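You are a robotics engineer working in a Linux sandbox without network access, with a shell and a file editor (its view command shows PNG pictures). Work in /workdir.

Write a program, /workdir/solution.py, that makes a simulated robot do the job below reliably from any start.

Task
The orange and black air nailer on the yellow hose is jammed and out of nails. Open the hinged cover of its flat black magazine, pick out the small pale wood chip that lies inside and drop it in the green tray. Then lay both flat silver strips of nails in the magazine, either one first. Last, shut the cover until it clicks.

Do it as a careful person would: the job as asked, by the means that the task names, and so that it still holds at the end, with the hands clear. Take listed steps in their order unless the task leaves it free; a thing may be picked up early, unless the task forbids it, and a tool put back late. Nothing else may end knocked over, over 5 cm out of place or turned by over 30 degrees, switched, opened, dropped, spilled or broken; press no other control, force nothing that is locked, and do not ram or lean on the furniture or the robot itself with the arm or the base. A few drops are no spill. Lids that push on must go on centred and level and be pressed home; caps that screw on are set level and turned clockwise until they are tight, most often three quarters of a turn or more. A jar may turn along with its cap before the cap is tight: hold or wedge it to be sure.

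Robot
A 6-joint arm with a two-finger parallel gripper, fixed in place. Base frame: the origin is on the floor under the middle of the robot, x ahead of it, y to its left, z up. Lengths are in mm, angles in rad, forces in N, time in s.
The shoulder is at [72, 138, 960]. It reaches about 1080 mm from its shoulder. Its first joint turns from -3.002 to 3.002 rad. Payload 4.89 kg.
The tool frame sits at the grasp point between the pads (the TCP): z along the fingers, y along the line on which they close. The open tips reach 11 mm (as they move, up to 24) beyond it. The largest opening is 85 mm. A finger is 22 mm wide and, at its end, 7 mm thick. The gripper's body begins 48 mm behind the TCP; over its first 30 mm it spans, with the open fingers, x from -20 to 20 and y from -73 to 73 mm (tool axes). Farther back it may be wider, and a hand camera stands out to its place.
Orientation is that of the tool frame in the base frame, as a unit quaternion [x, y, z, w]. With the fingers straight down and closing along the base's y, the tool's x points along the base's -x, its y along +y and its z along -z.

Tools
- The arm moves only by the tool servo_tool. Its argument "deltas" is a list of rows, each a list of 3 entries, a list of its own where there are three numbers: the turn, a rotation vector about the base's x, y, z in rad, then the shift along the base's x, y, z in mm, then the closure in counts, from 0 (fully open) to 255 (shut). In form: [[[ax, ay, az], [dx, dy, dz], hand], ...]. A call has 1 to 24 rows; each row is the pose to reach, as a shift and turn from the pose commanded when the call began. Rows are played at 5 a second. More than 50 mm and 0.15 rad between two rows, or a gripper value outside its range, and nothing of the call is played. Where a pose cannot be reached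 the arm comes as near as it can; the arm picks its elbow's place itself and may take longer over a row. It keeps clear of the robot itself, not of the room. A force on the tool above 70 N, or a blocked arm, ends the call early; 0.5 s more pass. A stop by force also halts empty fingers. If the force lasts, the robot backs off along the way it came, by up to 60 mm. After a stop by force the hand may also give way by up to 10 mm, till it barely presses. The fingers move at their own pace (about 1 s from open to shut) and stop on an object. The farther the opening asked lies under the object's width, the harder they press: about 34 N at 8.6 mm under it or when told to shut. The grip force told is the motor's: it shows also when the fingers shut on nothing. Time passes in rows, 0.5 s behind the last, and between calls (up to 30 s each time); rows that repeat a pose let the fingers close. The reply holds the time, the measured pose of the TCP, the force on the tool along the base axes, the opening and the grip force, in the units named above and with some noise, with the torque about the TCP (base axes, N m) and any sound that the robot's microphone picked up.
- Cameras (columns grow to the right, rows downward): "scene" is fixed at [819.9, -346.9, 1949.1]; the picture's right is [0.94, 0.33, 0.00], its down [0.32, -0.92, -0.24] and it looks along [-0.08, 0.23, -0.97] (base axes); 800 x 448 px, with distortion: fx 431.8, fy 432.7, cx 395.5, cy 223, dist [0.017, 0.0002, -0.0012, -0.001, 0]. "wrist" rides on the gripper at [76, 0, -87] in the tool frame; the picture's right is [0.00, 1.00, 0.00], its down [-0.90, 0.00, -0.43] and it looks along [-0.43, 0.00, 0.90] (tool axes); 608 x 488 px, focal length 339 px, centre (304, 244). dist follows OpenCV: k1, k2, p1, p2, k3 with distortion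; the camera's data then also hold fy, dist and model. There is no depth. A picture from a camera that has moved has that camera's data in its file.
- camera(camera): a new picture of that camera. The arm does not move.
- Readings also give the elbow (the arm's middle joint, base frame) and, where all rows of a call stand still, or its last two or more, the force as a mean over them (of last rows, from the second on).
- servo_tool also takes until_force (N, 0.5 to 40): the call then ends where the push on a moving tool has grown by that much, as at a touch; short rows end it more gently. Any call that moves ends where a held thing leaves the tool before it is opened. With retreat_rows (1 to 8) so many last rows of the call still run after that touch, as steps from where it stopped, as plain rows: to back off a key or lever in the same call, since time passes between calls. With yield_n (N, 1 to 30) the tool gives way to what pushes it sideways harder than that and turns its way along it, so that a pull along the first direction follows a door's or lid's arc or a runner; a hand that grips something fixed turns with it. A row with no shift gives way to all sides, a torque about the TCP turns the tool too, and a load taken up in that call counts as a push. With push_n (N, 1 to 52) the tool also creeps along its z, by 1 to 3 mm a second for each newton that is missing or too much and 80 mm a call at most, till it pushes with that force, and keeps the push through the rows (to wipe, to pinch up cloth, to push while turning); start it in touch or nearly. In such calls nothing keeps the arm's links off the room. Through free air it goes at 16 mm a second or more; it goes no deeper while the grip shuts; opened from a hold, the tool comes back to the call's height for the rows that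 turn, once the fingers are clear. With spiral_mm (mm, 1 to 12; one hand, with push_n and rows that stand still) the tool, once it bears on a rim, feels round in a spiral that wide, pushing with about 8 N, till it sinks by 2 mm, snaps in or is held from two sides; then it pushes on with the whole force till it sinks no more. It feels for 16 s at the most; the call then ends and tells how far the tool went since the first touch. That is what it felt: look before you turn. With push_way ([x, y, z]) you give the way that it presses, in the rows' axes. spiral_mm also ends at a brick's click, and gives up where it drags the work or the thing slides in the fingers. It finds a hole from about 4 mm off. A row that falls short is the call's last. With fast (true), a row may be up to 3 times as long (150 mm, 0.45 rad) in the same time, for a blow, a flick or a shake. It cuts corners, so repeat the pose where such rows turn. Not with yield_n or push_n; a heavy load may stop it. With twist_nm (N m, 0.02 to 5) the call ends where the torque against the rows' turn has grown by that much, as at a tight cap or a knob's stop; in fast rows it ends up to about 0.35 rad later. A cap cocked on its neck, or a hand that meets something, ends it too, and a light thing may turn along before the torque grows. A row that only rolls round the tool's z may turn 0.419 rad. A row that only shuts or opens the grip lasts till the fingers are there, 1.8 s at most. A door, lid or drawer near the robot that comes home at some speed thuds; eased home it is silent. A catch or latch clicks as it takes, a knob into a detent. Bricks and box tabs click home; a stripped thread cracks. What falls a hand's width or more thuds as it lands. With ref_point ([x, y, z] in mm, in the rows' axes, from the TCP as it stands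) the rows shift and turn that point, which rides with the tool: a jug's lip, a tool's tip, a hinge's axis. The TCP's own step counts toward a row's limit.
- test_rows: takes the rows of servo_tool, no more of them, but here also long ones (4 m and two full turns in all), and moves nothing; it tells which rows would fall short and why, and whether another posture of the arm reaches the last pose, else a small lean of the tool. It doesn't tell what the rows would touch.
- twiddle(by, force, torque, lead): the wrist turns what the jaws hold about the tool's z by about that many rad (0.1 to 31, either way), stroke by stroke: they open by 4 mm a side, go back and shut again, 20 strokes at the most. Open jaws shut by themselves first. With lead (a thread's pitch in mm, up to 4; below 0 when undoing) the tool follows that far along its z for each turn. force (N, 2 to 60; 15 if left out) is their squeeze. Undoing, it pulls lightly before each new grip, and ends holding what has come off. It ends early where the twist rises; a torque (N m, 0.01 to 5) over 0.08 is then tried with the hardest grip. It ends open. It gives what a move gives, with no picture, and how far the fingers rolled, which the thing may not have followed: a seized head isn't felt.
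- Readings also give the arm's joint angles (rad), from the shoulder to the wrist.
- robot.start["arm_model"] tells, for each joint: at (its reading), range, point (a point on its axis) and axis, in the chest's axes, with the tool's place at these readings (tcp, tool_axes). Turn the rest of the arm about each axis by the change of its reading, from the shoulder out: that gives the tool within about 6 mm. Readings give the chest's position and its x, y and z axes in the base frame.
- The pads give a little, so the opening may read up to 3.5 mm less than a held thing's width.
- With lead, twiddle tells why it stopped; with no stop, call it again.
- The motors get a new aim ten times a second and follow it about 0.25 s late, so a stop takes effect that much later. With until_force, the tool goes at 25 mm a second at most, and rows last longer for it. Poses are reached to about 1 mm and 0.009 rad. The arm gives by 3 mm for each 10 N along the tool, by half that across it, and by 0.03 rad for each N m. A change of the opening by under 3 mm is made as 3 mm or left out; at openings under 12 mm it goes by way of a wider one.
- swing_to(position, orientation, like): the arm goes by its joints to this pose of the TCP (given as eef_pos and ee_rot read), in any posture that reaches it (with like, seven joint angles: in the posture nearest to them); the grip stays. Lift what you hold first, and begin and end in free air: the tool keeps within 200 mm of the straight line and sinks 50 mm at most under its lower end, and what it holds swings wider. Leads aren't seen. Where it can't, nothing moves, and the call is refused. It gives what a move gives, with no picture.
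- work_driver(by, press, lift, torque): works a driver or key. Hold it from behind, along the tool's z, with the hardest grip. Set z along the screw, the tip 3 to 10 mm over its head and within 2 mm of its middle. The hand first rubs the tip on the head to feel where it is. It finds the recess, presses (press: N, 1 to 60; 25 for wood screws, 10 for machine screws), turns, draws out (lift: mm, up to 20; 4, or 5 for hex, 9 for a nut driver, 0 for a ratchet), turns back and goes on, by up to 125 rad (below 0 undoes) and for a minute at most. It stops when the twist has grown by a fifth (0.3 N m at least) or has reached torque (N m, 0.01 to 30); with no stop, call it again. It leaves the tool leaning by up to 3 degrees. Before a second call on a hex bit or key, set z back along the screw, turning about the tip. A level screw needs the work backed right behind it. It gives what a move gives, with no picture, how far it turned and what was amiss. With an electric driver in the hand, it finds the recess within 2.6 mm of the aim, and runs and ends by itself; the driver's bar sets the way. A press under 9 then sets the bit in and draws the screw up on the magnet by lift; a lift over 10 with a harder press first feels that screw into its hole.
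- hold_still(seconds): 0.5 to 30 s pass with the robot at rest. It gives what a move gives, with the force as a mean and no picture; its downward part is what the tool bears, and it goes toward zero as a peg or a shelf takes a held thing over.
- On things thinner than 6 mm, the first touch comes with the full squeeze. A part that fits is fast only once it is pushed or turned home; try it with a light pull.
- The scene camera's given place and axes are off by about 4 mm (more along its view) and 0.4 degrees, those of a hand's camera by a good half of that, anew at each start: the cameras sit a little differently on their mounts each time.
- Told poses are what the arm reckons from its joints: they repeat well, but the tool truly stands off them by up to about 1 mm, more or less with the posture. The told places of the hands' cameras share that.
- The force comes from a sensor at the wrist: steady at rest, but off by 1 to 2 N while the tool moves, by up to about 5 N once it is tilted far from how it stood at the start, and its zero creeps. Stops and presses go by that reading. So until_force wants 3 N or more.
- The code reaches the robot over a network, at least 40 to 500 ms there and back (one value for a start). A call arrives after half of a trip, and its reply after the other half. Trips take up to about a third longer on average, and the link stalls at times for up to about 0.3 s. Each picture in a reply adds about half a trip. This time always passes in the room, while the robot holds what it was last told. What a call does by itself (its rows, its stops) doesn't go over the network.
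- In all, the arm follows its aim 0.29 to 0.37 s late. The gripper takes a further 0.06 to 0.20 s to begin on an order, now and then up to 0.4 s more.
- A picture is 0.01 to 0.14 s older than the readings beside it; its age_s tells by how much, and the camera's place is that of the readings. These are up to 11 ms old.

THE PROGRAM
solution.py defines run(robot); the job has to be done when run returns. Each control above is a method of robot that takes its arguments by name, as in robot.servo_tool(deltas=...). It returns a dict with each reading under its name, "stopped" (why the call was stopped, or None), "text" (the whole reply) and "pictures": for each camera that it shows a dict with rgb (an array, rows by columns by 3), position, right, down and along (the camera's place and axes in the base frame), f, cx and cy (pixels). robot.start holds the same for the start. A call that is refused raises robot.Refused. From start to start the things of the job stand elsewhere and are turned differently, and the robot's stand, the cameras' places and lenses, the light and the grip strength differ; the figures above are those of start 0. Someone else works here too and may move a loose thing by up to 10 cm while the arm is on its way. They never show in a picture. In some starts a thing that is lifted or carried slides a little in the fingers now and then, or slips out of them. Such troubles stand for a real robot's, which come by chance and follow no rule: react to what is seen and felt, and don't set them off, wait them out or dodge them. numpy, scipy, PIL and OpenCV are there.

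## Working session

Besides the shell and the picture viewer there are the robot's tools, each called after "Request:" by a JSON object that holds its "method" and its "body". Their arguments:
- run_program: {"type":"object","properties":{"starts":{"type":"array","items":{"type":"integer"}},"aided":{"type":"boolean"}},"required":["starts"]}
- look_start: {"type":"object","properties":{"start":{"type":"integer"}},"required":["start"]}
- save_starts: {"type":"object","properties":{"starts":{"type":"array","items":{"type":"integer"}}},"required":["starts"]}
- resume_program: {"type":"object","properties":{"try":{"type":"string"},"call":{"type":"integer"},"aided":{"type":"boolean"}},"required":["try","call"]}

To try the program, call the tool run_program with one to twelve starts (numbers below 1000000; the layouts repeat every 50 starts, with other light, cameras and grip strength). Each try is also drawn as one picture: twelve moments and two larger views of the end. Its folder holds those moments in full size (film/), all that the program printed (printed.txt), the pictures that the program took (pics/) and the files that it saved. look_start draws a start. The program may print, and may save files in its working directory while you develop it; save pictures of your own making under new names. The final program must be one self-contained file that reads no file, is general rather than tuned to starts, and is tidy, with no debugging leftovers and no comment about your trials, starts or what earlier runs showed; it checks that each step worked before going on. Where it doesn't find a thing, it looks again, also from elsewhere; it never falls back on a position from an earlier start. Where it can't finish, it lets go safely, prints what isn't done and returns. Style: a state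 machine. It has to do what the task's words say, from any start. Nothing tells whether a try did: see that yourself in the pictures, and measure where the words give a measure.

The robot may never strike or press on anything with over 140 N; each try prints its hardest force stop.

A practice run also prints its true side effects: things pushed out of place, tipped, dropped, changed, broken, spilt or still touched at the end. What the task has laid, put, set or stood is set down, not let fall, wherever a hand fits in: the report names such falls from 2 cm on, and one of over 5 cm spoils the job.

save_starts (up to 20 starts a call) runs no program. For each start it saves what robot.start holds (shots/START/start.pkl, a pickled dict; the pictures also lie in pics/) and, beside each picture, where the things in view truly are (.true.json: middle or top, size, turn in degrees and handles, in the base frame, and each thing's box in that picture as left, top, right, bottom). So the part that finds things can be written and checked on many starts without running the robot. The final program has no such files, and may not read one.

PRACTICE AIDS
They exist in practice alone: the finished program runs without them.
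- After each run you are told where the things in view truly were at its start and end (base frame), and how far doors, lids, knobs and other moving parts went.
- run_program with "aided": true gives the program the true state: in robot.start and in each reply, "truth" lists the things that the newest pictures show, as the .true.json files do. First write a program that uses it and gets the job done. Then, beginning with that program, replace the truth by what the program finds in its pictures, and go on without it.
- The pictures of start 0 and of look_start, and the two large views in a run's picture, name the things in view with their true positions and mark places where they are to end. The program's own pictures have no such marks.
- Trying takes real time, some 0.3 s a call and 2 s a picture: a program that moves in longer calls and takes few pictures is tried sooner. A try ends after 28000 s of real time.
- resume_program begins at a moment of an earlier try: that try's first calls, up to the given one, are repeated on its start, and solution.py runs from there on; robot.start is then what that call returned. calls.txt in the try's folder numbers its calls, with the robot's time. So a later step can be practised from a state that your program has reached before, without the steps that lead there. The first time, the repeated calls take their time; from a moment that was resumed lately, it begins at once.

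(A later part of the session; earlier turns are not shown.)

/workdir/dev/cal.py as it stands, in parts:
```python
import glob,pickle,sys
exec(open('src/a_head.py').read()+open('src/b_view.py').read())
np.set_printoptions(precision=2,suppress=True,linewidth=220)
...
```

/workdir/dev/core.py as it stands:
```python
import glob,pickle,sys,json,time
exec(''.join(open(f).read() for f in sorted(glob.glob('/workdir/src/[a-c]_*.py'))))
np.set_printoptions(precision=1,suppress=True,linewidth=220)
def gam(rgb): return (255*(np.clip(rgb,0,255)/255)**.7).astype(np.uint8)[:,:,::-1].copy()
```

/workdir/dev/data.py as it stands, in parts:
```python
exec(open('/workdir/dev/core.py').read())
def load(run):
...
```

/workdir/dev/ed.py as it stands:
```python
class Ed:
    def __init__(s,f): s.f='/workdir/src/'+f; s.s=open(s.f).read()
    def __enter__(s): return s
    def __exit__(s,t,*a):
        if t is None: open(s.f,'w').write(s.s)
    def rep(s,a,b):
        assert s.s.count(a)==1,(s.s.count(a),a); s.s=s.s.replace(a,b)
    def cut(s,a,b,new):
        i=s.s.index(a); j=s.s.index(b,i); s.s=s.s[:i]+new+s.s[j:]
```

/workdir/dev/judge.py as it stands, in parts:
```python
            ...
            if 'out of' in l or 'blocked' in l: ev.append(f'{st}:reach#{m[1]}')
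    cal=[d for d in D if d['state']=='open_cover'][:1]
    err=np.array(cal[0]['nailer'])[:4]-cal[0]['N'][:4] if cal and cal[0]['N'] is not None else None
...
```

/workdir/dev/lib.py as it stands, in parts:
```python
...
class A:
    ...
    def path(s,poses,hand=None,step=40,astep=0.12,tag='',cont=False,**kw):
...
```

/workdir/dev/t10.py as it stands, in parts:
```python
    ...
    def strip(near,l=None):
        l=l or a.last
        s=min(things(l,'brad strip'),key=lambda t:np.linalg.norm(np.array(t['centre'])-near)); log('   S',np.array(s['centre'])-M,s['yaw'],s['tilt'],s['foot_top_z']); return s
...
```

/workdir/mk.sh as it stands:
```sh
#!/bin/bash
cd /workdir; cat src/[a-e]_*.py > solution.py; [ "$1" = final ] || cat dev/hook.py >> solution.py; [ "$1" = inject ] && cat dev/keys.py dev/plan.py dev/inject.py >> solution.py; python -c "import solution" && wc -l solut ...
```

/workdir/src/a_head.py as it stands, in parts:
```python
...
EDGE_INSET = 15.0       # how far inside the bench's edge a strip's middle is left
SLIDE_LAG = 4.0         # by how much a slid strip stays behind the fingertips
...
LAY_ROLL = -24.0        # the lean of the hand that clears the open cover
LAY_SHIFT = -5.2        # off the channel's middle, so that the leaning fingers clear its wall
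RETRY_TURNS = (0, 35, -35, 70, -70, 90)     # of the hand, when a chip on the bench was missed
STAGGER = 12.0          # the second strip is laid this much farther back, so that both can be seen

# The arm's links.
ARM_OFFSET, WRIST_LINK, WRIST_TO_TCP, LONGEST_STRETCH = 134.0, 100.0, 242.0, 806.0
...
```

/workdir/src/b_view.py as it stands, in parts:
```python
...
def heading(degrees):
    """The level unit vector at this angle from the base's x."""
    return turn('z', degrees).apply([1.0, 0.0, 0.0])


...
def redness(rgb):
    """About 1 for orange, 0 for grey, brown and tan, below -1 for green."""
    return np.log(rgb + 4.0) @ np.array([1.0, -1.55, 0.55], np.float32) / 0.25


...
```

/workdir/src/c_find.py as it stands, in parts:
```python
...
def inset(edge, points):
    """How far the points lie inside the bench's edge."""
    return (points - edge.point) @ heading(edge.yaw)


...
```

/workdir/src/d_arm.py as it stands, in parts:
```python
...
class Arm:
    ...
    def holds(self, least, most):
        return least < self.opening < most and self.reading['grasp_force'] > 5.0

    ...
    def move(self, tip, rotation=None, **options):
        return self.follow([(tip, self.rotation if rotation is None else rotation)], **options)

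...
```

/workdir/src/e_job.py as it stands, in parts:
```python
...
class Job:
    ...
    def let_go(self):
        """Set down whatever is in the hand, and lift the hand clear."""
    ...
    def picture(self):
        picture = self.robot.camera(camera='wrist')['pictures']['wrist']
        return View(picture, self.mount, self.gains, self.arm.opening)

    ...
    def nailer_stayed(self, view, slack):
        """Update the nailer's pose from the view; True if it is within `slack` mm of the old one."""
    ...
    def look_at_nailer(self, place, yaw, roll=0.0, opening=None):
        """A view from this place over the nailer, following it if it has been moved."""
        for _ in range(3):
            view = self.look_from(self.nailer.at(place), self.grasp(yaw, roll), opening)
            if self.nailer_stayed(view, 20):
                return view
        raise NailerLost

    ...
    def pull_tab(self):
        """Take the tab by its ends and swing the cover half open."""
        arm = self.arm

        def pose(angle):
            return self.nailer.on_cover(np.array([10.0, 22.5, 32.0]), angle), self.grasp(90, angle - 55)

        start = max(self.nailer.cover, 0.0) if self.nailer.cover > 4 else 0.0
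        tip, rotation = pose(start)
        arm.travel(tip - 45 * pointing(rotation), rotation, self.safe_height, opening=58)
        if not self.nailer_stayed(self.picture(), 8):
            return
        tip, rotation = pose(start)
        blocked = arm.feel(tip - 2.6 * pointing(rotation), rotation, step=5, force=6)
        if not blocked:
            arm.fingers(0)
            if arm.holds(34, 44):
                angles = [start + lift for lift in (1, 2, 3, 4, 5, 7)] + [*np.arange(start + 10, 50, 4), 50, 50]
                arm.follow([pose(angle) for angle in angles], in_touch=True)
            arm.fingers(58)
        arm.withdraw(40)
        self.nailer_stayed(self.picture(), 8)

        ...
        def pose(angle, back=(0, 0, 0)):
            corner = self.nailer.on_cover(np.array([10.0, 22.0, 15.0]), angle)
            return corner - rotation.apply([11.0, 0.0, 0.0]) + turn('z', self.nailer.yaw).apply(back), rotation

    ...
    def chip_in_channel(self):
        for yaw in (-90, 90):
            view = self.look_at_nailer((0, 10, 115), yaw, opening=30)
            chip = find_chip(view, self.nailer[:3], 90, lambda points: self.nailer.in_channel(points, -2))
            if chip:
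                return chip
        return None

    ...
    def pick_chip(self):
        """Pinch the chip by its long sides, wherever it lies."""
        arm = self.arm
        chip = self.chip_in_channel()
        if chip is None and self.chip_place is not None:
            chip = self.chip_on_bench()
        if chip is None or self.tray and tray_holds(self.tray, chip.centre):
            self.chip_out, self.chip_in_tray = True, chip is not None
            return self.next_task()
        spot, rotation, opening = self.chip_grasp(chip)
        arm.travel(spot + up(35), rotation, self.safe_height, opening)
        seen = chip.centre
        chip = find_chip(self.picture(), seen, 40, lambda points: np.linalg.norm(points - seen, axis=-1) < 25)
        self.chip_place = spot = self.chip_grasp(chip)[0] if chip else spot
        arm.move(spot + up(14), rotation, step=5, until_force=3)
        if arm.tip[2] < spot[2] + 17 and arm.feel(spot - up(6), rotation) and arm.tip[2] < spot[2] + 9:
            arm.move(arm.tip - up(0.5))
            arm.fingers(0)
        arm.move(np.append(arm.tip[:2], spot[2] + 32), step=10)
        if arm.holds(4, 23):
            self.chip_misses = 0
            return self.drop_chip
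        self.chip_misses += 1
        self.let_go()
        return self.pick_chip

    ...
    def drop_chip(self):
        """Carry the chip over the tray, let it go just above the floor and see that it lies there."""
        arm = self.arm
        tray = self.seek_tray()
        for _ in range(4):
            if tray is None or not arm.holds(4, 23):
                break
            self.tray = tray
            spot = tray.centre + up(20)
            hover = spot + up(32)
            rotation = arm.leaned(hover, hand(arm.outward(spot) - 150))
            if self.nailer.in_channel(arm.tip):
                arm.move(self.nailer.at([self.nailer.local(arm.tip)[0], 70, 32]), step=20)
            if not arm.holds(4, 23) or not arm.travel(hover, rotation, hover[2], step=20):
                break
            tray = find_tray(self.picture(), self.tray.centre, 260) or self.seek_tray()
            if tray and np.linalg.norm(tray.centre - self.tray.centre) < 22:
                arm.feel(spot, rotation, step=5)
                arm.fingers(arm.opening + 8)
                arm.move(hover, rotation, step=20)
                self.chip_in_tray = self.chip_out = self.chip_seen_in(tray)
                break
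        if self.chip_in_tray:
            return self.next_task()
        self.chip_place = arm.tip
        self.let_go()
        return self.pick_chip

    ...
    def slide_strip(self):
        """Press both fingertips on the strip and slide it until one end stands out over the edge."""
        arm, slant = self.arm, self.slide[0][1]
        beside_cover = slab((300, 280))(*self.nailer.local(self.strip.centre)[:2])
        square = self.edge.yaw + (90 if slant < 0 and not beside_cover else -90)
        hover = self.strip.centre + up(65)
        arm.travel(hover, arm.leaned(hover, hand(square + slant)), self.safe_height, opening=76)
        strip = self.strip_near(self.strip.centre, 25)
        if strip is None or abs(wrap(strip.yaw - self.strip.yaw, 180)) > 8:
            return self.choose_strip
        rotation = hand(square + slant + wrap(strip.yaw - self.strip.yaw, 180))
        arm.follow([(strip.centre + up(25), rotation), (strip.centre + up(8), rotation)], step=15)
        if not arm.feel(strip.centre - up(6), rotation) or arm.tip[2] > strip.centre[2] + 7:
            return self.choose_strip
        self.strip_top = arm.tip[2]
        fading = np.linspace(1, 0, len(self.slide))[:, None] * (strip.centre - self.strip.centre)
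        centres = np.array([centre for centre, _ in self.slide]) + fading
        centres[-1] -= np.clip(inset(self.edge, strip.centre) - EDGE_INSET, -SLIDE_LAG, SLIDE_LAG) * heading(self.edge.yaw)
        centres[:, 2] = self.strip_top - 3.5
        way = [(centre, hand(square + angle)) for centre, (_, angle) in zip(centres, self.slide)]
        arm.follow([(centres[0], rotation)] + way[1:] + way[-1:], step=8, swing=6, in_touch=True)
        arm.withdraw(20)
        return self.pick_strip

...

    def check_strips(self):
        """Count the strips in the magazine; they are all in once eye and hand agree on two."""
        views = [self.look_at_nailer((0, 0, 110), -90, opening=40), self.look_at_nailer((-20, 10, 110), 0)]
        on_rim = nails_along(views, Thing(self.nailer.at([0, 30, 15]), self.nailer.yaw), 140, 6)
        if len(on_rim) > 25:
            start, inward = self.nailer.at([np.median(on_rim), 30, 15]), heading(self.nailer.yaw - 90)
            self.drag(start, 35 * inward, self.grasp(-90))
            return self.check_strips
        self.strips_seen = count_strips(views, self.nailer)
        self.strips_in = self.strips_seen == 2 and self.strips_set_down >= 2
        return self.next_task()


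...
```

```bash
cd /workdir && cat > /tmp/e5.py <<'EOF'
import sys; sys.path.insert(0,'dev')
from ed import Ed
with Ed('e_job.py') as e:
    e.rep("""        centres[-1] -= np.clip(inset(self.edge, strip.centre) - EDGE_INSET, -SLIDE_LAG, SLIDE_LAG) * heading(self.edge.yaw)
""", """        lag = np.clip(inset(self.edge, strip.centre) - EDGE_INSET, -SLIDE_LAG, SLIDE_LAG)
        centres[-1] -= lag * heading(self.edge.yaw)
""")
    e.rep("""        for yaw in (-90, 90):
            view = self.look_at_nailer((0, 10, 115), yaw, opening=30)
""", """        for place, yaw in (((0, 10, 115), -90), ((0, 10, 115), 90), ((-10, 15, 105), 0)):
            view = self.look_at_nailer(place, yaw, opening=30)
""")
    e.rep("start = max(self.nailer.cover, 0.0) if self.nailer.cover > 4 else 0.0", "start = self.nailer.cover if self.nailer.cover > 4 else 0.0")
with Ed('a_head.py') as e:
    e.rep("""RETRY_TURNS = (0, 35, -35, 70, -70, 90)     # of the hand, when a chip on the bench was missed
STAGGER = 12.0          # the second strip is laid this much farther back, so that both can be seen
""", """STAGGER = 12.0          # the second strip is laid this much farther back, so that both can be seen
RETRY_TURNS = (0, 35, -35, 70, -70, 90)     # of the hand, after missing a chip that lies on the bench
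""")
    e.rep("# The arm's links.", "# The arm's links and reach.")
EOF
python /tmp/e5.py; ./mk.sh final; ls runs/021_start76 runs/021_start76/pics | head -50 | tr '\n' ' '
```

```text
1288 solution.py
runs/021_start76: calls.txt film film.png log.txt pics printed.txt solution.py v01.pkl v02.pkl v03.pkl v04.pkl v05.pkl v06.pkl v07.pkl v08.pkl v09.pkl v10.pkl v11.pkl v12.pkl v13.pkl v14.pkl v15.pkl v16.pkl v17.pkl v18.pkl v19.pkl v20.pkl v21.pkl v22.pkl v23.pkl v24.pkl v25.pkl v26.pkl v27.pkl v28.pkl v29.pkl v30.pkl v31.pkl v32.pkl v33.pkl v34.pkl v35.pkl  runs/021_start76/pics: 000_scene.json 000_scene.png 000_wrist.json 000_wrist.png 001_scene.json 
```

Request:
{"method": "run_program", "body": {"starts": [100,101,102,103,104,105,106,107,108,109]}}

```text
start 100: the program ran to its end; ended at 245 s after 136 calls; force stops 0; side effects: none; picture: runs/022_start100/film.png
truly, at the start (base frame, mm): nailer magazine cover middle [831.0, -194.0, 918.0], turned to -0.0 degrees (shut 0.0, open 95.0); sorting tray middle [1075.0, 39.0, 897.0], turned -33.0 degrees; brad strip middle [768.0, -446.0, 881.0], turned -166.0 degrees; nailer magazine top [820.0, -198.0, 900.0], turned 90.0 degrees; brad strip middle [640.0, -421.0, 881.0], turned 126.0 degrees; nailing block middle [680.0, 0.0, 899.0], turned -10.0 degrees
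truly, at the end (base frame, mm): nailer magazine cover middle [832.0, -193.0, 918.0], turned to -0.0 degrees (shut 0.0, open 95.0); wood chip middle [1072.0, 36.0, 885.0], turned -145.0 degrees; sorting tray middle [1075.0, 39.0, 897.0], turned -33.0 degrees; nailer magazine top [821.0, -197.0, 900.0], turned 90.0 degrees; brad nailer trigger middle [771.0, -257.0, 910.0], slid to -0.0 (shut 0.0, open 6.0); brad nailer middle [804.0, -253.0, 909.0], turned 90.0 degrees; nailing block middle [680.0, 0.0, 899.0], turned -10.0 degrees; blow gun trigger middle [890.0, -475.0, 892.0], slid to -0.0 (shut 0.0, open 8.0); blow gun middle [911.0, -435.0, 892.0], turned 75.0 degrees; walnut panel middle [1080.0, -200.0, 889.0], turned 0.0 degrees
truly, parts that move: nailer magazine cover turns from 0 (shut) to 95 (open) degrees: -0 at the start, -0 to 95 on the way, -0 at the end; brad nailer trigger slides from 0 (shut) to 6 (open) mm: -0 at the start, -0 to -0 on the way, -0 at the end; blow gun trigger slides from 0 (shut) to 8 (open) mm: -0 at the start, -0 to -0 on the way, -0 at the end
Done.

start 101: the program ran to its end; ended at 259 s after 122 calls; force stops 0; side effects: none; picture: runs/022_start101/film.png
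truly, at the start (base frame, mm): nailer magazine cover middle [831.0, -144.0, 918.0], turned to -0.0 degrees (shut 0.0, open 95.0); sorting tray middle [1072.0, 50.0, 897.0], turned -165.0 degrees; brad strip middle [602.0, -385.0, 881.0], turned -167.0 degrees; nailer magazine top [820.0, -148.0, 900.0], turned 90.0 degrees; brad strip middle [739.0, -404.0, 881.0], turned 79.0 degrees
truly, at the end (base frame, mm): nailer magazine cover middle [831.0, -142.0, 918.0], turned to -0.0 degrees (shut 0.0, open 95.0); wood chip middle [1068.0, 50.0, 888.0], turned -117.0 degrees; sorting tray middle [1072.0, 50.0, 897.0], turned -165.0 degrees; nailer magazine top [821.0, -146.0, 900.0], turned 90.0 degrees; brad nailer trigger middle [771.0, -206.0, 910.0], slid to -0.0 (shut 0.0, open 6.0); brad nailer middle [804.0, -202.0, 909.0], turned 90.0 degrees; nailing block middle [680.0, 50.0, 899.0], turned -10.0 degrees; blow gun trigger middle [890.0, -425.0, 892.0], slid to -0.0 (shut 0.0, open 8.0); walnut panel middle [1080.0, -150.0, 889.0], turned 0.0 degrees; blow gun middle [911.0, -385.0, 892.0], turned 75.0 degrees
truly, parts that move: nailer magazine cover turns from 0 (shut) to 95 (open) degrees: -0 at the start, -0 to 95 on the way, -0 at the end; brad nailer trigger slides from 0 (shut) to 6 (open) mm: -0 at the start, -0 to -0 on the way, -0 at the end; blow gun trigger slides from 0 (shut) to 8 (open) mm: -0 at the start, -0 to -0 on the way, -0 at the end
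Done.

start 102: the program ran to its end; ended at 228 s after 121 calls; force stops 0; side effects: none; picture: runs/022_start102/film.png
truly, at the start (base frame, mm): nailer magazine cover middle [881.0, -194.0, 918.0], turned to -0.0 degrees (shut 0.0, open 95.0); sorting tray middle [1077.0, 48.0, 897.0], turned 160.0 degrees; brad strip middle [677.0, -207.0, 881.0], turned 128.0 degrees; nailer magazine top [870.0, -198.0, 900.0], turned 90.0 degrees; brad strip middle [700.0, -455.0, 881.0], turned -90.0 degrees; nailing block middle [730.0, 0.0, 899.0], turned -10.0 degrees; spare charger middle [780.0, 220.0, 905.0], turned -94.0 degrees; brad nailer trigger middle [820.0, -258.0, 910.0], slid to -0.0 (shut 0.0, open 6.0)
truly, at the end (base frame, mm): nailer magazine cover middle [880.0, -192.0, 918.0], turned to -0.0 degrees (shut 0.0, open 95.0); sorting tray middle [1077.0, 48.0, 897.0], turned 160.0 degrees; nailer magazine top [870.0, -196.0, 900.0], turned 90.0 degrees; brad nailer trigger middle [820.0, -256.0, 910.0], slid to -0.0 (shut 0.0, open 6.0); brad nailer middle [853.0, -252.0, 909.0], turned 90.0 degrees; nailing block middle [730.0, 0.0, 899.0], turned -10.0 degrees; blow gun trigger middle [941.0, -475.0, 892.0], slid to -0.0 (shut 0.0, open 8.0); walnut panel middle [1130.0, -200.0, 889.0], turned 0.0 degrees; blow gun middle [961.0, -435.0, 892.0], turned 75.0 degrees
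truly, parts that move: nailer magazine cover turns from 0 (shut) to 95 (open) degrees: -0 at the start, -0 to 95 on the way, -0 at the end; brad nailer trigger slides from 0 (shut) to 6 (open) mm: -0 at the start, -0 to -0 on the way, -0 at the end; blow gun trigger slides from 0 (shut) to 8 (open) mm: -0 at the start, -0 to -0 on the way, -0 at the end
Done.

start 103: the program ran to its end; ended at 209 s after 123 calls; force stops 0; side effects: none; picture: runs/022_start103/film.png
truly, at the start (base frame, mm): nailer magazine cover middle [781.0, -194.0, 918.0], turned to -0.0 degrees (shut 0.0, open 95.0); sorting tray middle [856.0, -17.0, 897.0], turned 5.0 degrees; brad strip middle [601.0, -455.0, 881.0], turned 146.0 degrees; nailer magazine top [770.0, -198.0, 900.0], turned 90.0 degrees; brad strip middle [569.0, -283.0, 881.0], turned 97.0 degrees
truly, at the end (base frame, mm): nailer magazine cover middle [781.0, -192.0, 918.0], turned to -0.0 degrees (shut 0.0, open 95.0); wood chip middle [863.0, -7.0, 885.0], turned -151.0 degrees; sorting tray middle [856.0, -17.0, 897.0], turned 5.0 degrees; nailer magazine top [770.0, -196.0, 900.0], turned 90.0 degrees; brad nailer trigger middle [721.0, -257.0, 910.0], slid to -0.0 (shut 0.0, open 6.0); brad nailer middle [754.0, -252.0, 909.0], turned 90.0 degrees; nailing block middle [630.0, 0.0, 899.0], turned -10.0 degrees; blow gun trigger middle [841.0, -475.0, 892.0], slid to -0.0 (shut 0.0, open 8.0); walnut panel middle [1030.0, -200.0, 889.0], turned 0.0 degrees; blow gun middle [861.0, -435.0, 892.0], turned 75.0 degrees
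truly, parts that move: nailer magazine cover turns from 0 (shut) to 95 (open) degrees: -0 at the start, -0 to 95 on the way, -0 at the end; brad nailer trigger slides from 0 (shut) to 6 (open) mm: -0 at the start, -0 to -0 on the way, -0 at the end; blow gun trigger slides from 0 (shut) to 8 (open) mm: -0 at the start, -0 to -0 on the way, -0 at the end
Done.

start 104: the program ran to its end; ended at 258 s after 148 calls; force stops 0; side effects: none; picture: runs/022_start104/film.png
truly, at the start (base frame, mm): nailer magazine cover middle [881.0, -144.0, 918.0], turned to -0.0 degrees (shut 0.0, open 95.0); sorting tray middle [1074.0, 79.0, 897.0], turned 126.0 degrees; brad strip middle [799.0, -351.0, 881.0], turned 103.0 degrees; nailer magazine top [870.0, -148.0, 900.0], turned 90.0 degrees; brad strip middle [675.0, -292.0, 881.0], turned -84.0 degrees; nailing block middle [730.0, 50.0, 899.0], turned -10.0 degrees; brad nailer trigger middle [820.0, -208.0, 910.0], slid to -0.0 (shut 0.0, open 6.0); brad nailer middle [853.0, -204.0, 909.0], turned 90.0 degrees
truly, at the end (base frame, mm): nailer magazine cover middle [880.0, -142.0, 918.0], turned to -0.0 degrees (shut 0.0, open 95.0); wood chip middle [1079.0, 84.0, 885.0], turned -94.0 degrees; sorting tray middle [1074.0, 79.0, 897.0], turned 126.0 degrees; nailer magazine top [869.0, -146.0, 900.0], turned 91.0 degrees; brad nailer trigger middle [820.0, -207.0, 910.0], slid to -0.0 (shut 0.0, open 6.0); brad nailer middle [853.0, -202.0, 909.0], turned 91.0 degrees; nailing block middle [730.0, 50.0, 899.0], turned -10.0 degrees; blow gun middle [961.0, -385.0, 892.0], turned 75.0 degrees; walnut panel middle [1130.0, -150.0, 889.0], turned 0.0 degrees
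truly, parts that move: nailer magazine cover turns from 0 (shut) to 95 (open) degrees: -0 at the start, -0 to 95 on the way, -0 at the end; brad nailer trigger slides from 0 (shut) to 6 (open) mm: -0 at the start, -0 to -0 on the way, -0 at the end; blow gun trigger slides from 0 (shut) to 8 (open) mm: -0 at the start, -0 to -0 on the way, -0 at the end
Done.

start 105: the program ran to its end; ended at 203 s after 122 calls; force stops 0; side effects: none; picture: runs/022_start105/film.png
truly, at the start (base frame, mm): nailer magazine cover middle [831.0, -144.0, 918.0], turned to -0.0 degrees (shut 0.0, open 95.0); sorting tray middle [963.0, 77.0, 897.0], turned 74.0 degrees; brad strip middle [629.0, -268.0, 881.0], turned 150.0 degrees; nailer magazine top [820.0, -148.0, 900.0], turned 90.0 degrees; brad strip middle [607.0, -470.0, 881.0], turned 7.0 degrees; brad nailer trigger middle [770.0, -208.0, 910.0], slid to -0.0 (shut 0.0, open 6.0); brad nailer middle [803.0, -204.0, 909.0], turned 90.0 degrees; nailing block middle [680.0, 50.0, 899.0], turned -10.0 degrees
truly, at the end (base frame, mm): nailer magazine cover middle [830.0, -142.0, 918.0], turned to -0.0 degrees (shut 0.0, open 95.0); wood chip middle [964.0, 80.0, 885.0], turned -145.0 degrees; sorting tray middle [963.0, 77.0, 897.0], turned 74.0 degrees; nailer magazine top [820.0, -146.0, 900.0], turned 90.0 degrees; brad nailer trigger middle [770.0, -207.0, 910.0], slid to -0.0 (shut 0.0, open 6.0); brad nailer middle [803.0, -202.0, 909.0], turned 90.0 degrees; nailing block middle [680.0, 50.0, 899.0], turned -10.0 degrees; blow gun trigger middle [891.0, -425.0, 892.0], slid to -0.0 (shut 0.0, open 8.0); blow gun middle [911.0, -385.0, 892.0], turned 75.0 degrees; walnut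 panel middle [1080.0, -150.0, 889.0], turned 0.0 degrees
truly, parts that move: nailer magazine cover turns from 0 (shut) to 95 (open) degrees: -0 at the start, -0 to 95 on the way, -0 at the end; brad nailer trigger slides from 0 (shut) to 6 (open) mm: -0 at the start, -0 to -0 on the way, -0 at the end; blow gun trigger slides from 0 (shut) to 8 (open) mm: -0 at the start, -0 to -0 on the way, -0 at the end
Done.

start 106: the program ran to its end; ended at 275 s after 137 calls; force stops 0; side effects: none; picture: runs/022_start106/film.png
truly, at the start (base frame, mm): nailer magazine cover middle [581.0, -294.0, 918.0], turned to -0.0 degrees (shut 0.0, open 95.0); sorting tray middle [852.0, -75.0, 897.0], turned 72.0 degrees; brad strip middle [374.0, -384.0, 881.0], turned 112.0 degrees; nailer magazine top [570.0, -298.0, 900.0], turned 90.0 degrees; brad strip middle [477.0, -590.0, 881.0], turned 92.0 degrees; brad nailer trigger middle [520.0, -358.0, 910.0], slid to -0.0 (shut 0.0, open 6.0); brad nailer middle [553.0, -354.0, 909.0], turned 90.0 degrees; nailing block middle [430.0, -100.0, 899.0], turned -10.0 degrees
truly, at the end (base frame, mm): nailer magazine cover middle [581.0, -293.0, 918.0], turned to -0.0 degrees (shut 0.0, open 95.0); wood chip middle [868.0, -123.0, 885.0], turned 175.0 degrees; sorting tray middle [852.0, -75.0, 897.0], turned 72.0 degrees; nailer magazine top [570.0, -296.0, 900.0], turned 90.0 degrees; brad nailer trigger middle [521.0, -357.0, 910.0], slid to -0.0 (shut 0.0, open 6.0); brad nailer middle [554.0, -352.0, 909.0], turned 90.0 degrees; nailing block middle [430.0, -100.0, 899.0], turned -10.0 degrees; blow gun trigger middle [640.0, -575.0, 892.0], slid to -0.0 (shut 0.0, open 8.0); blow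 gun middle [661.0, -535.0, 892.0], turned 75.0 degrees; walnut panel middle [830.0, -300.0, 889.0], turned 0.0 degrees
truly, parts that move: nailer magazine cover turns from 0 (shut) to 95 (open) degrees: -0 at the start, -0 to 95 on the way, -0 at the end; brad nailer trigger slides from 0 (shut) to 6 (open) mm: -0 at the start, -0 to -0 on the way, -0 at the end; blow gun trigger slides from 0 (shut) to 8 (open) mm: -0 at the start, -0 to -0 on the way, -0 at the end
Done.

start 107: the program ran to its end; ended at 247 s after 122 calls; force stops 0; side effects: none; picture: runs/022_start107/film.png
truly, at the start (base frame, mm): nailer magazine cover middle [581.0, -394.0, 918.0], turned to -0.0 degrees (shut 0.0, open 95.0); sorting tray middle [825.0, -175.0, 897.0], turned -144.0 degrees; brad strip middle [440.0, -615.0, 881.0], turned 91.0 degrees; nailer magazine top [570.0, -398.0, 900.0], turned 90.0 degrees; brad strip middle [364.0, -534.0, 881.0], turned -15.0 degrees; spare charger cord middle [718.0, 93.0, 971.0]; spare charger middle [480.0, 20.0, 905.0], turned -94.0 degrees; spare charger plug middle [875.0, 168.0, 1160.0], turned -90.0 degrees; nailing block middle [430.0, -200.0, 899.0], turned -10.0 degrees; bench charger battery gauge button middle [501.0, 245.0, 970.0], slid to -0.0 (shut 0.0, open 3.0); battery charger cord middle [724.0, 270.0, 979.0]; ground fault test button middle [896.0, 230.0, 1190.0], slid to -0.0 (shut 0.0, open 3.0); ground fault reset button middle [896.0, 230.0, 1150.0], slid to -0.0 (shut 0.0, open 3.0); battery pack middle [478.0, 303.0, 960.0], turned -87.0 degrees; battery charger plug middle [875.0, 292.0, 1160.0], turned -90.0 degrees; battery charger middle [480.0, 270.0, 905.0], turned -87.0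 degrees
truly, at the end (base frame, mm): nailer magazine cover middle [581.0, -392.0, 918.0], turned to -0.0 degrees (shut 0.0, open 95.0); sorting tray middle [825.0, -175.0, 897.0], turned -144.0 degrees; nailer magazine top [570.0, -396.0, 900.0], turned 90.0 degrees; brad nailer trigger middle [520.0, -457.0, 910.0], slid to -0.0 (shut 0.0, open 6.0); brad nailer middle [553.0, -452.0, 909.0], turned 90.0 degrees; nailing block middle [430.0, -200.0, 899.0], turned -10.0 degrees; blow gun trigger middle [640.0, -675.0, 892.0], slid to -0.0 (shut 0.0, open 8.0); blow gun middle [661.0, -635.0, 892.0], turned 75.0 degrees; walnut panel middle [830.0, -400.0, 889.0], turned 0.0 degrees
truly, parts that move: nailer magazine cover turns from 0 (shut) to 95 (open) degrees: -0 at the start, -0 to 95 on the way, -0 at the end; bench charger battery gauge button slides from 0 (shut) to 3 (open) mm: -0 at the start, -0 to -0 on the way, -0 at the end; ground fault test button slides from 0 (shut) to 3 (open) mm: -0 at the start, -0 to -0 on the way, -0 at the end; ground fault reset button slides from 0 (shut) to 3 (open) mm: -0 at the start, -0 to -0 on the way, -0 at the end; brad nailer trigger slides from 0 (shut) to 6 (open) mm: -0 at the start, -0 to -0 on the way, -0 at the end; blow gun trigger slides from 0 (shut) to 8 (open) mm: -0 at the start, -0 to -0 on the way, -0 at the end
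Done.

start 108: the program ran to its end; ended at 205 s after 121 calls; force stops 0; side effects: none; picture: runs/022_start108/film.png
truly, at the start (base frame, mm): nailer magazine cover middle [831.0, -194.0, 918.0], turned to -0.0 degrees (shut 0.0, open 95.0); sorting tray middle [1080.0, 32.0, 897.0], turned 88.0 degrees; brad strip middle [633.0, -285.0, 881.0], turned -141.0 degrees; nailer magazine top [820.0, -198.0, 900.0], turned 90.0 degrees; brad strip middle [629.0, -455.0, 881.0], turned -39.0 degrees; nailing block middle [680.0, 0.0, 899.0], turned -10.0 degrees; brad nailer trigger middle [770.0, -258.0, 910.0], slid to -0.0 (shut 0.0, open 6.0); brad nailer middle [803.0, -254.0, 909.0], turned 90.0 degrees; spare charger middle [730.0, 220.0, 905.0], turned -94.0 degrees
truly, at the end (base frame, mm): nailer magazine cover middle [831.0, -193.0, 918.0], turned to -0.0 degrees (shut 0.0, open 95.0); wood chip middle [1077.0, 33.0, 885.0], turned -150.0 degrees; sorting tray middle [1080.0, 32.0, 897.0], turned 88.0 degrees; nailer magazine top [820.0, -197.0, 900.0], turned 90.0 degrees; brad nailer trigger middle [770.0, -258.0, 910.0], slid to -0.0 (shut 0.0, open 6.0); brad nailer middle [803.0, -253.0, 909.0], turned 90.0 degrees; nailing block middle [680.0, 0.0, 899.0], turned -10.0 degrees; blow gun trigger middle [890.0, -475.0, 892.0], slid to -0.0 (shut 0.0, open 8.0); blow gun middle [911.0, -435.0, 892.0], turned 75.0 degrees; walnut panel middle [1080.0, -200.0, 889.0], turned 0.0 degrees
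truly, parts that move: nailer magazine cover turns from 0 (shut) to 95 (open) degrees: -0 at the start, -0 to 95 on the way, -0 at the end; brad nailer trigger slides from 0 (shut) to 6 (open) mm: -0 at the start, -0 to -0 on the way, -0 at the end; blow gun trigger slides from 0 (shut) to 8 (open) mm: -0 at the start, -0 to -0 on the way, -0 at the end
Done.

start 109: the program ran to its end; ended at 237 s after 124 calls; force stops 0; side effects: none; picture: runs/022_start109/film.png
truly, at the start (base frame, mm): nailer magazine cover middle [831.0, -94.0, 918.0], turned to -0.0 degrees (shut 0.0, open 95.0); sorting tray middle [1068.0, 99.0, 897.0], turned 97.0 degrees; brad strip middle [617.0, -165.0, 881.0], turned -47.0 degrees; nailer magazine top [820.0, -98.0, 900.0], turned 90.0 degrees; brad strip middle [609.0, -414.0, 881.0], turned -177.0 degrees
truly, at the end (base frame, mm): nailer magazine cover middle [831.0, -93.0, 918.0], turned to -0.0 degrees (shut 0.0, open 95.0); wood chip middle [1076.0, 111.0, 885.0], turned -108.0 degrees; sorting tray middle [1068.0, 99.0, 897.0], turned 97.0 degrees; nailer magazine top [820.0, -96.0, 900.0], turned 90.0 degrees; brad nailer trigger middle [770.0, -157.0, 910.0], slid to -0.0 (shut 0.0, open 6.0); brad nailer middle [803.0, -152.0, 909.0], turned 90.0 degrees; nailing block middle [680.0, 100.0, 899.0], turned -10.0 degrees; blow gun trigger middle [890.0, -375.0, 892.0], slid to -0.0 (shut 0.0, open 8.0); blow gun middle [911.0, -335.0, 892.0], turned 75.0 degrees; walnut panel middle [1080.0, -100.0, 889.0], turned 0.0 degrees
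truly, parts that move: nailer magazine cover turns from 0 (shut) to 95 (open) degrees: -0 at the start, -0 to 95 on the way, -0 at the end; brad nailer trigger slides from 0 (shut) to 6 (open) mm: -0 at the start, -0 to -0 on the way, -0 at the end; blow gun trigger slides from 0 (shut) to 8 (open) mm: -0 at the start, -0 to -0 on the way, -0 at the end
Done.
```

```bash
cd /workdir && ls runs/022_start102 runs/022_start102/pics runs/022_start102/film | tr '\n' ' '; cat runs/022_start102/pics/$(ls runs/022_start102/pics | grep json | tail -1) | head -c 600
```

```text
runs/022_start102: calls.txt film film.png pics printed.txt solution.py  runs/022_start102/film: 00_0s.png 01_14s.png 02_32s.png 03_44s.png 04_65s.png 05_79s.png 06_98s.png 07_119s.png 08_142s.png 09_161s.png 10_192s.png 11_228s.png  runs/022_start102/pics: 000_scene.json 000_scene.png 000_wrist.json 000_wrist.png 001_scene.json 001_scene.png 003_wrist.json 003_wrist.png 006_wrist.json 006_wrist.png 008_wrist.json 008_wrist.png 011_wrist.json 011_wrist.png 013_wrist.json 013_wrist.png 016_wrist.json 016_wrist.png 021_wrist.json 021_wrist.png 029_wrist.json 029_wrist.png 037_wrist.json 037_wrist.png 041_wrist.json 041_wrist.png 043_wrist.json 043_wrist.png 051_scene.json 051_scene.png 055_wrist.json 055_wrist.png 062_wrist.json 062_wrist.png 066_wrist.json 066_wrist.png 068_wrist.json 068_wrist.png 071_wrist.json 071_wrist.png 073_wrist.json 073_wrist.png 084_wrist.json 084_wrist.png 091_wrist.json 091_wrist.png 101_wrist.json 101_wrist.png 104_wrist.json 104_wrist.png 106_wrist.json 106_wrist.png 108_wrist.json 108_wrist.png 118_wrist.json 118_wrist.png 126_wrist.json 126_wrist.png 136_wrist.json 136_wrist.png 138_wrist.json 138_wrist.png 140_wrist.json 140_wrist.png 149_wrist.json 149_wrist.png {"position":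 [850.0, -139.8, 1139.2], "right": [0.9999, 0.0105, -0.0031], "down": [0.0109, -0.9019, 0.4318], "along": [0.0017, -0.4318, -0.902], "f": 338.6, "cx": 304.0, "cy": 244.0, "age_s": 0.091}
```

View /workdir/runs/022_start102/film.png

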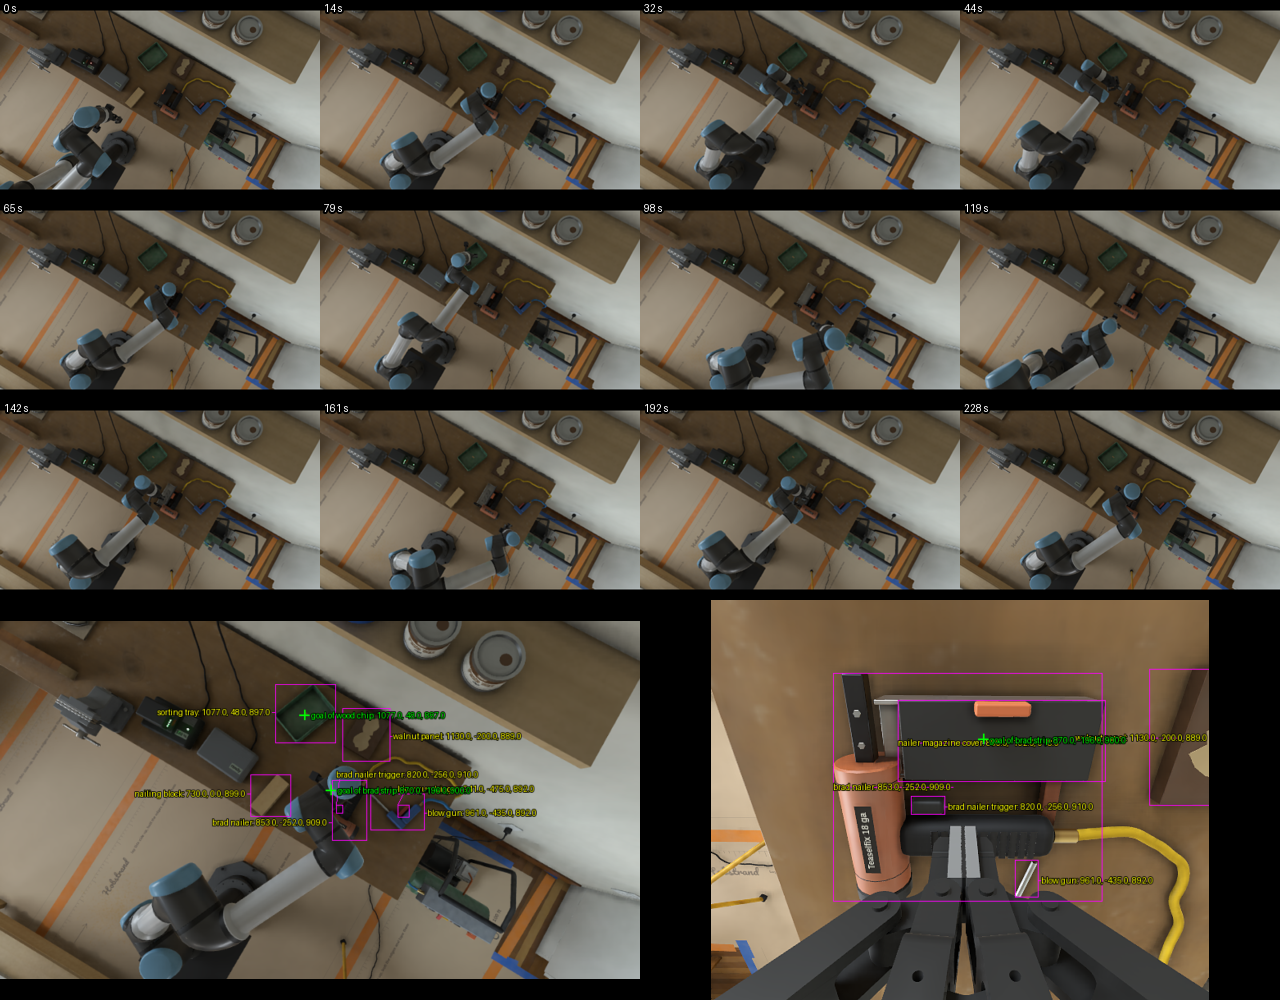

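```bash
cd /workdir && cat > dev/verify.py <<'EOF'
# per run: last close picture into the tray, magazine before shutting, and the end
exec(open('/workdir/dev/core.py').read())
rows=[]
for r in sorted(glob.glob('/workdir/runs/'+sys.argv[1])):
    fs=sorted(glob.glob(r+'/pics/*_wrist.png')); P=[(cv2.imread(f),json.load(open(f[:-3]+'json'))) for f in fs]
    def green(im):
        rgb=im[:,:,::-1].astype(np.float32); return (redness(cv2.blur(rgb,(5,5)))<-0.9)
    share=[green(im).mean() if m['position'][2]<1130 else 0 for im,m in P]
    k=[i for i,s in enumerate(share) if s>0.12][-1]
    im=P[k][0]; ys,xs=np.nonzero(ndimage.binary_opening(green(im),iterations=4)); cy,cx=int(np.clip(ys.mean(),150,338)),int(np.clip(xs.mean(),150,458))
    a=cv2.resize(im[cy-150:cy+150,cx-150:cx+150],(200,200),interpolation=cv2.INTER_AREA)
    j=[i for i,(im,m) in enumerate(P[:-1]) if m['right'][0]>0.95 and m['position'][2]<1135][-1]
    b=cv2.resize(P[j][0][60:260,140:480],(340,200))
    t=np.hstack([a,b]); t=(255*(t/255.)**.75).astype(np.uint8); cv2.putText(t,r.split('start')[-1],(3,15),0,0.55,(255,255,255),2); rows.append(t)
while len(rows)%2: rows.append(rows[0]*0)
cv2.imwrite('v/a.png',np.vstack([np.hstack(rows[i:i+2]) for i in range(0,len(rows),2)]))
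EOF
python dev/verify.py "022*"
```

```text
(no output)
```

View /workdir/v/a.png

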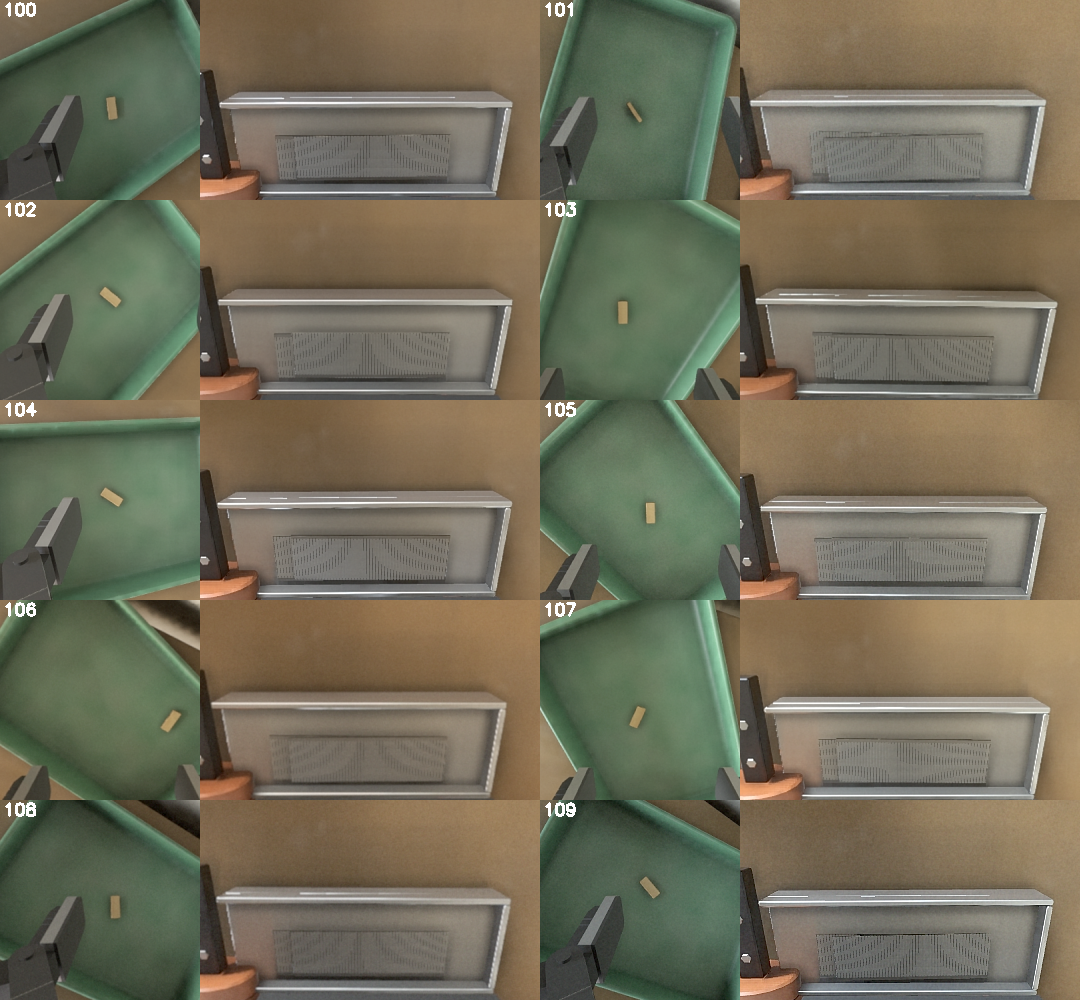

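```bash
cd /workdir && cat > /tmp/e6.py <<'EOF'
import sys; sys.path.insert(0,'dev')
from ed import Ed
with Ed('e_job.py') as e:
    e.rep("""        self.chip_place = arm.tip
        self.let_go()
""", """        print('The chip was not delivered; looking for it.')
        self.chip_place = arm.tip
        self.let_go()
""")
    e.rep("""        self.chip_misses += 1
""", """        print('The chip is not in the fingers; looking for it.')
        self.chip_misses += 1
""")
    e.rep("""        for _ in range(4):
            if not arm.holds(29, 35):
                return self.check_strips
            if self.nailer_stayed(self.picture(), 8):
                arm.move(*pose(along, across, 31, LAY_ROLL), step=12)
                if not arm.holds(29, 35):
                    return self.check_strips
""", """        for _ in range(4):
            if not arm.holds(29, 35):
                return self.strip_lost
            if self.nailer_stayed(self.picture(), 8):
                arm.move(*pose(along, across, 31, LAY_ROLL), step=12)
                if not arm.holds(29, 35):
                    return self.strip_lost
""")
    e.rep("""    def check_strips(self):
""", """    def strip_lost(self):
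        print('The strip has left the fingers; looking for it.')
        self.let_go()
        return self.check_strips

    def check_strips(self):
""")
EOF
python /tmp/e6.py; ./mk.sh; sed -i "s/    cal=\[d for d in D if d\['state'\]=='open_cover'\]\[:1\]/    cal=[d for d in D if d['state']=='open_cover'][:1]/" dev/judge.py
```

```text
1351 solution.py
```

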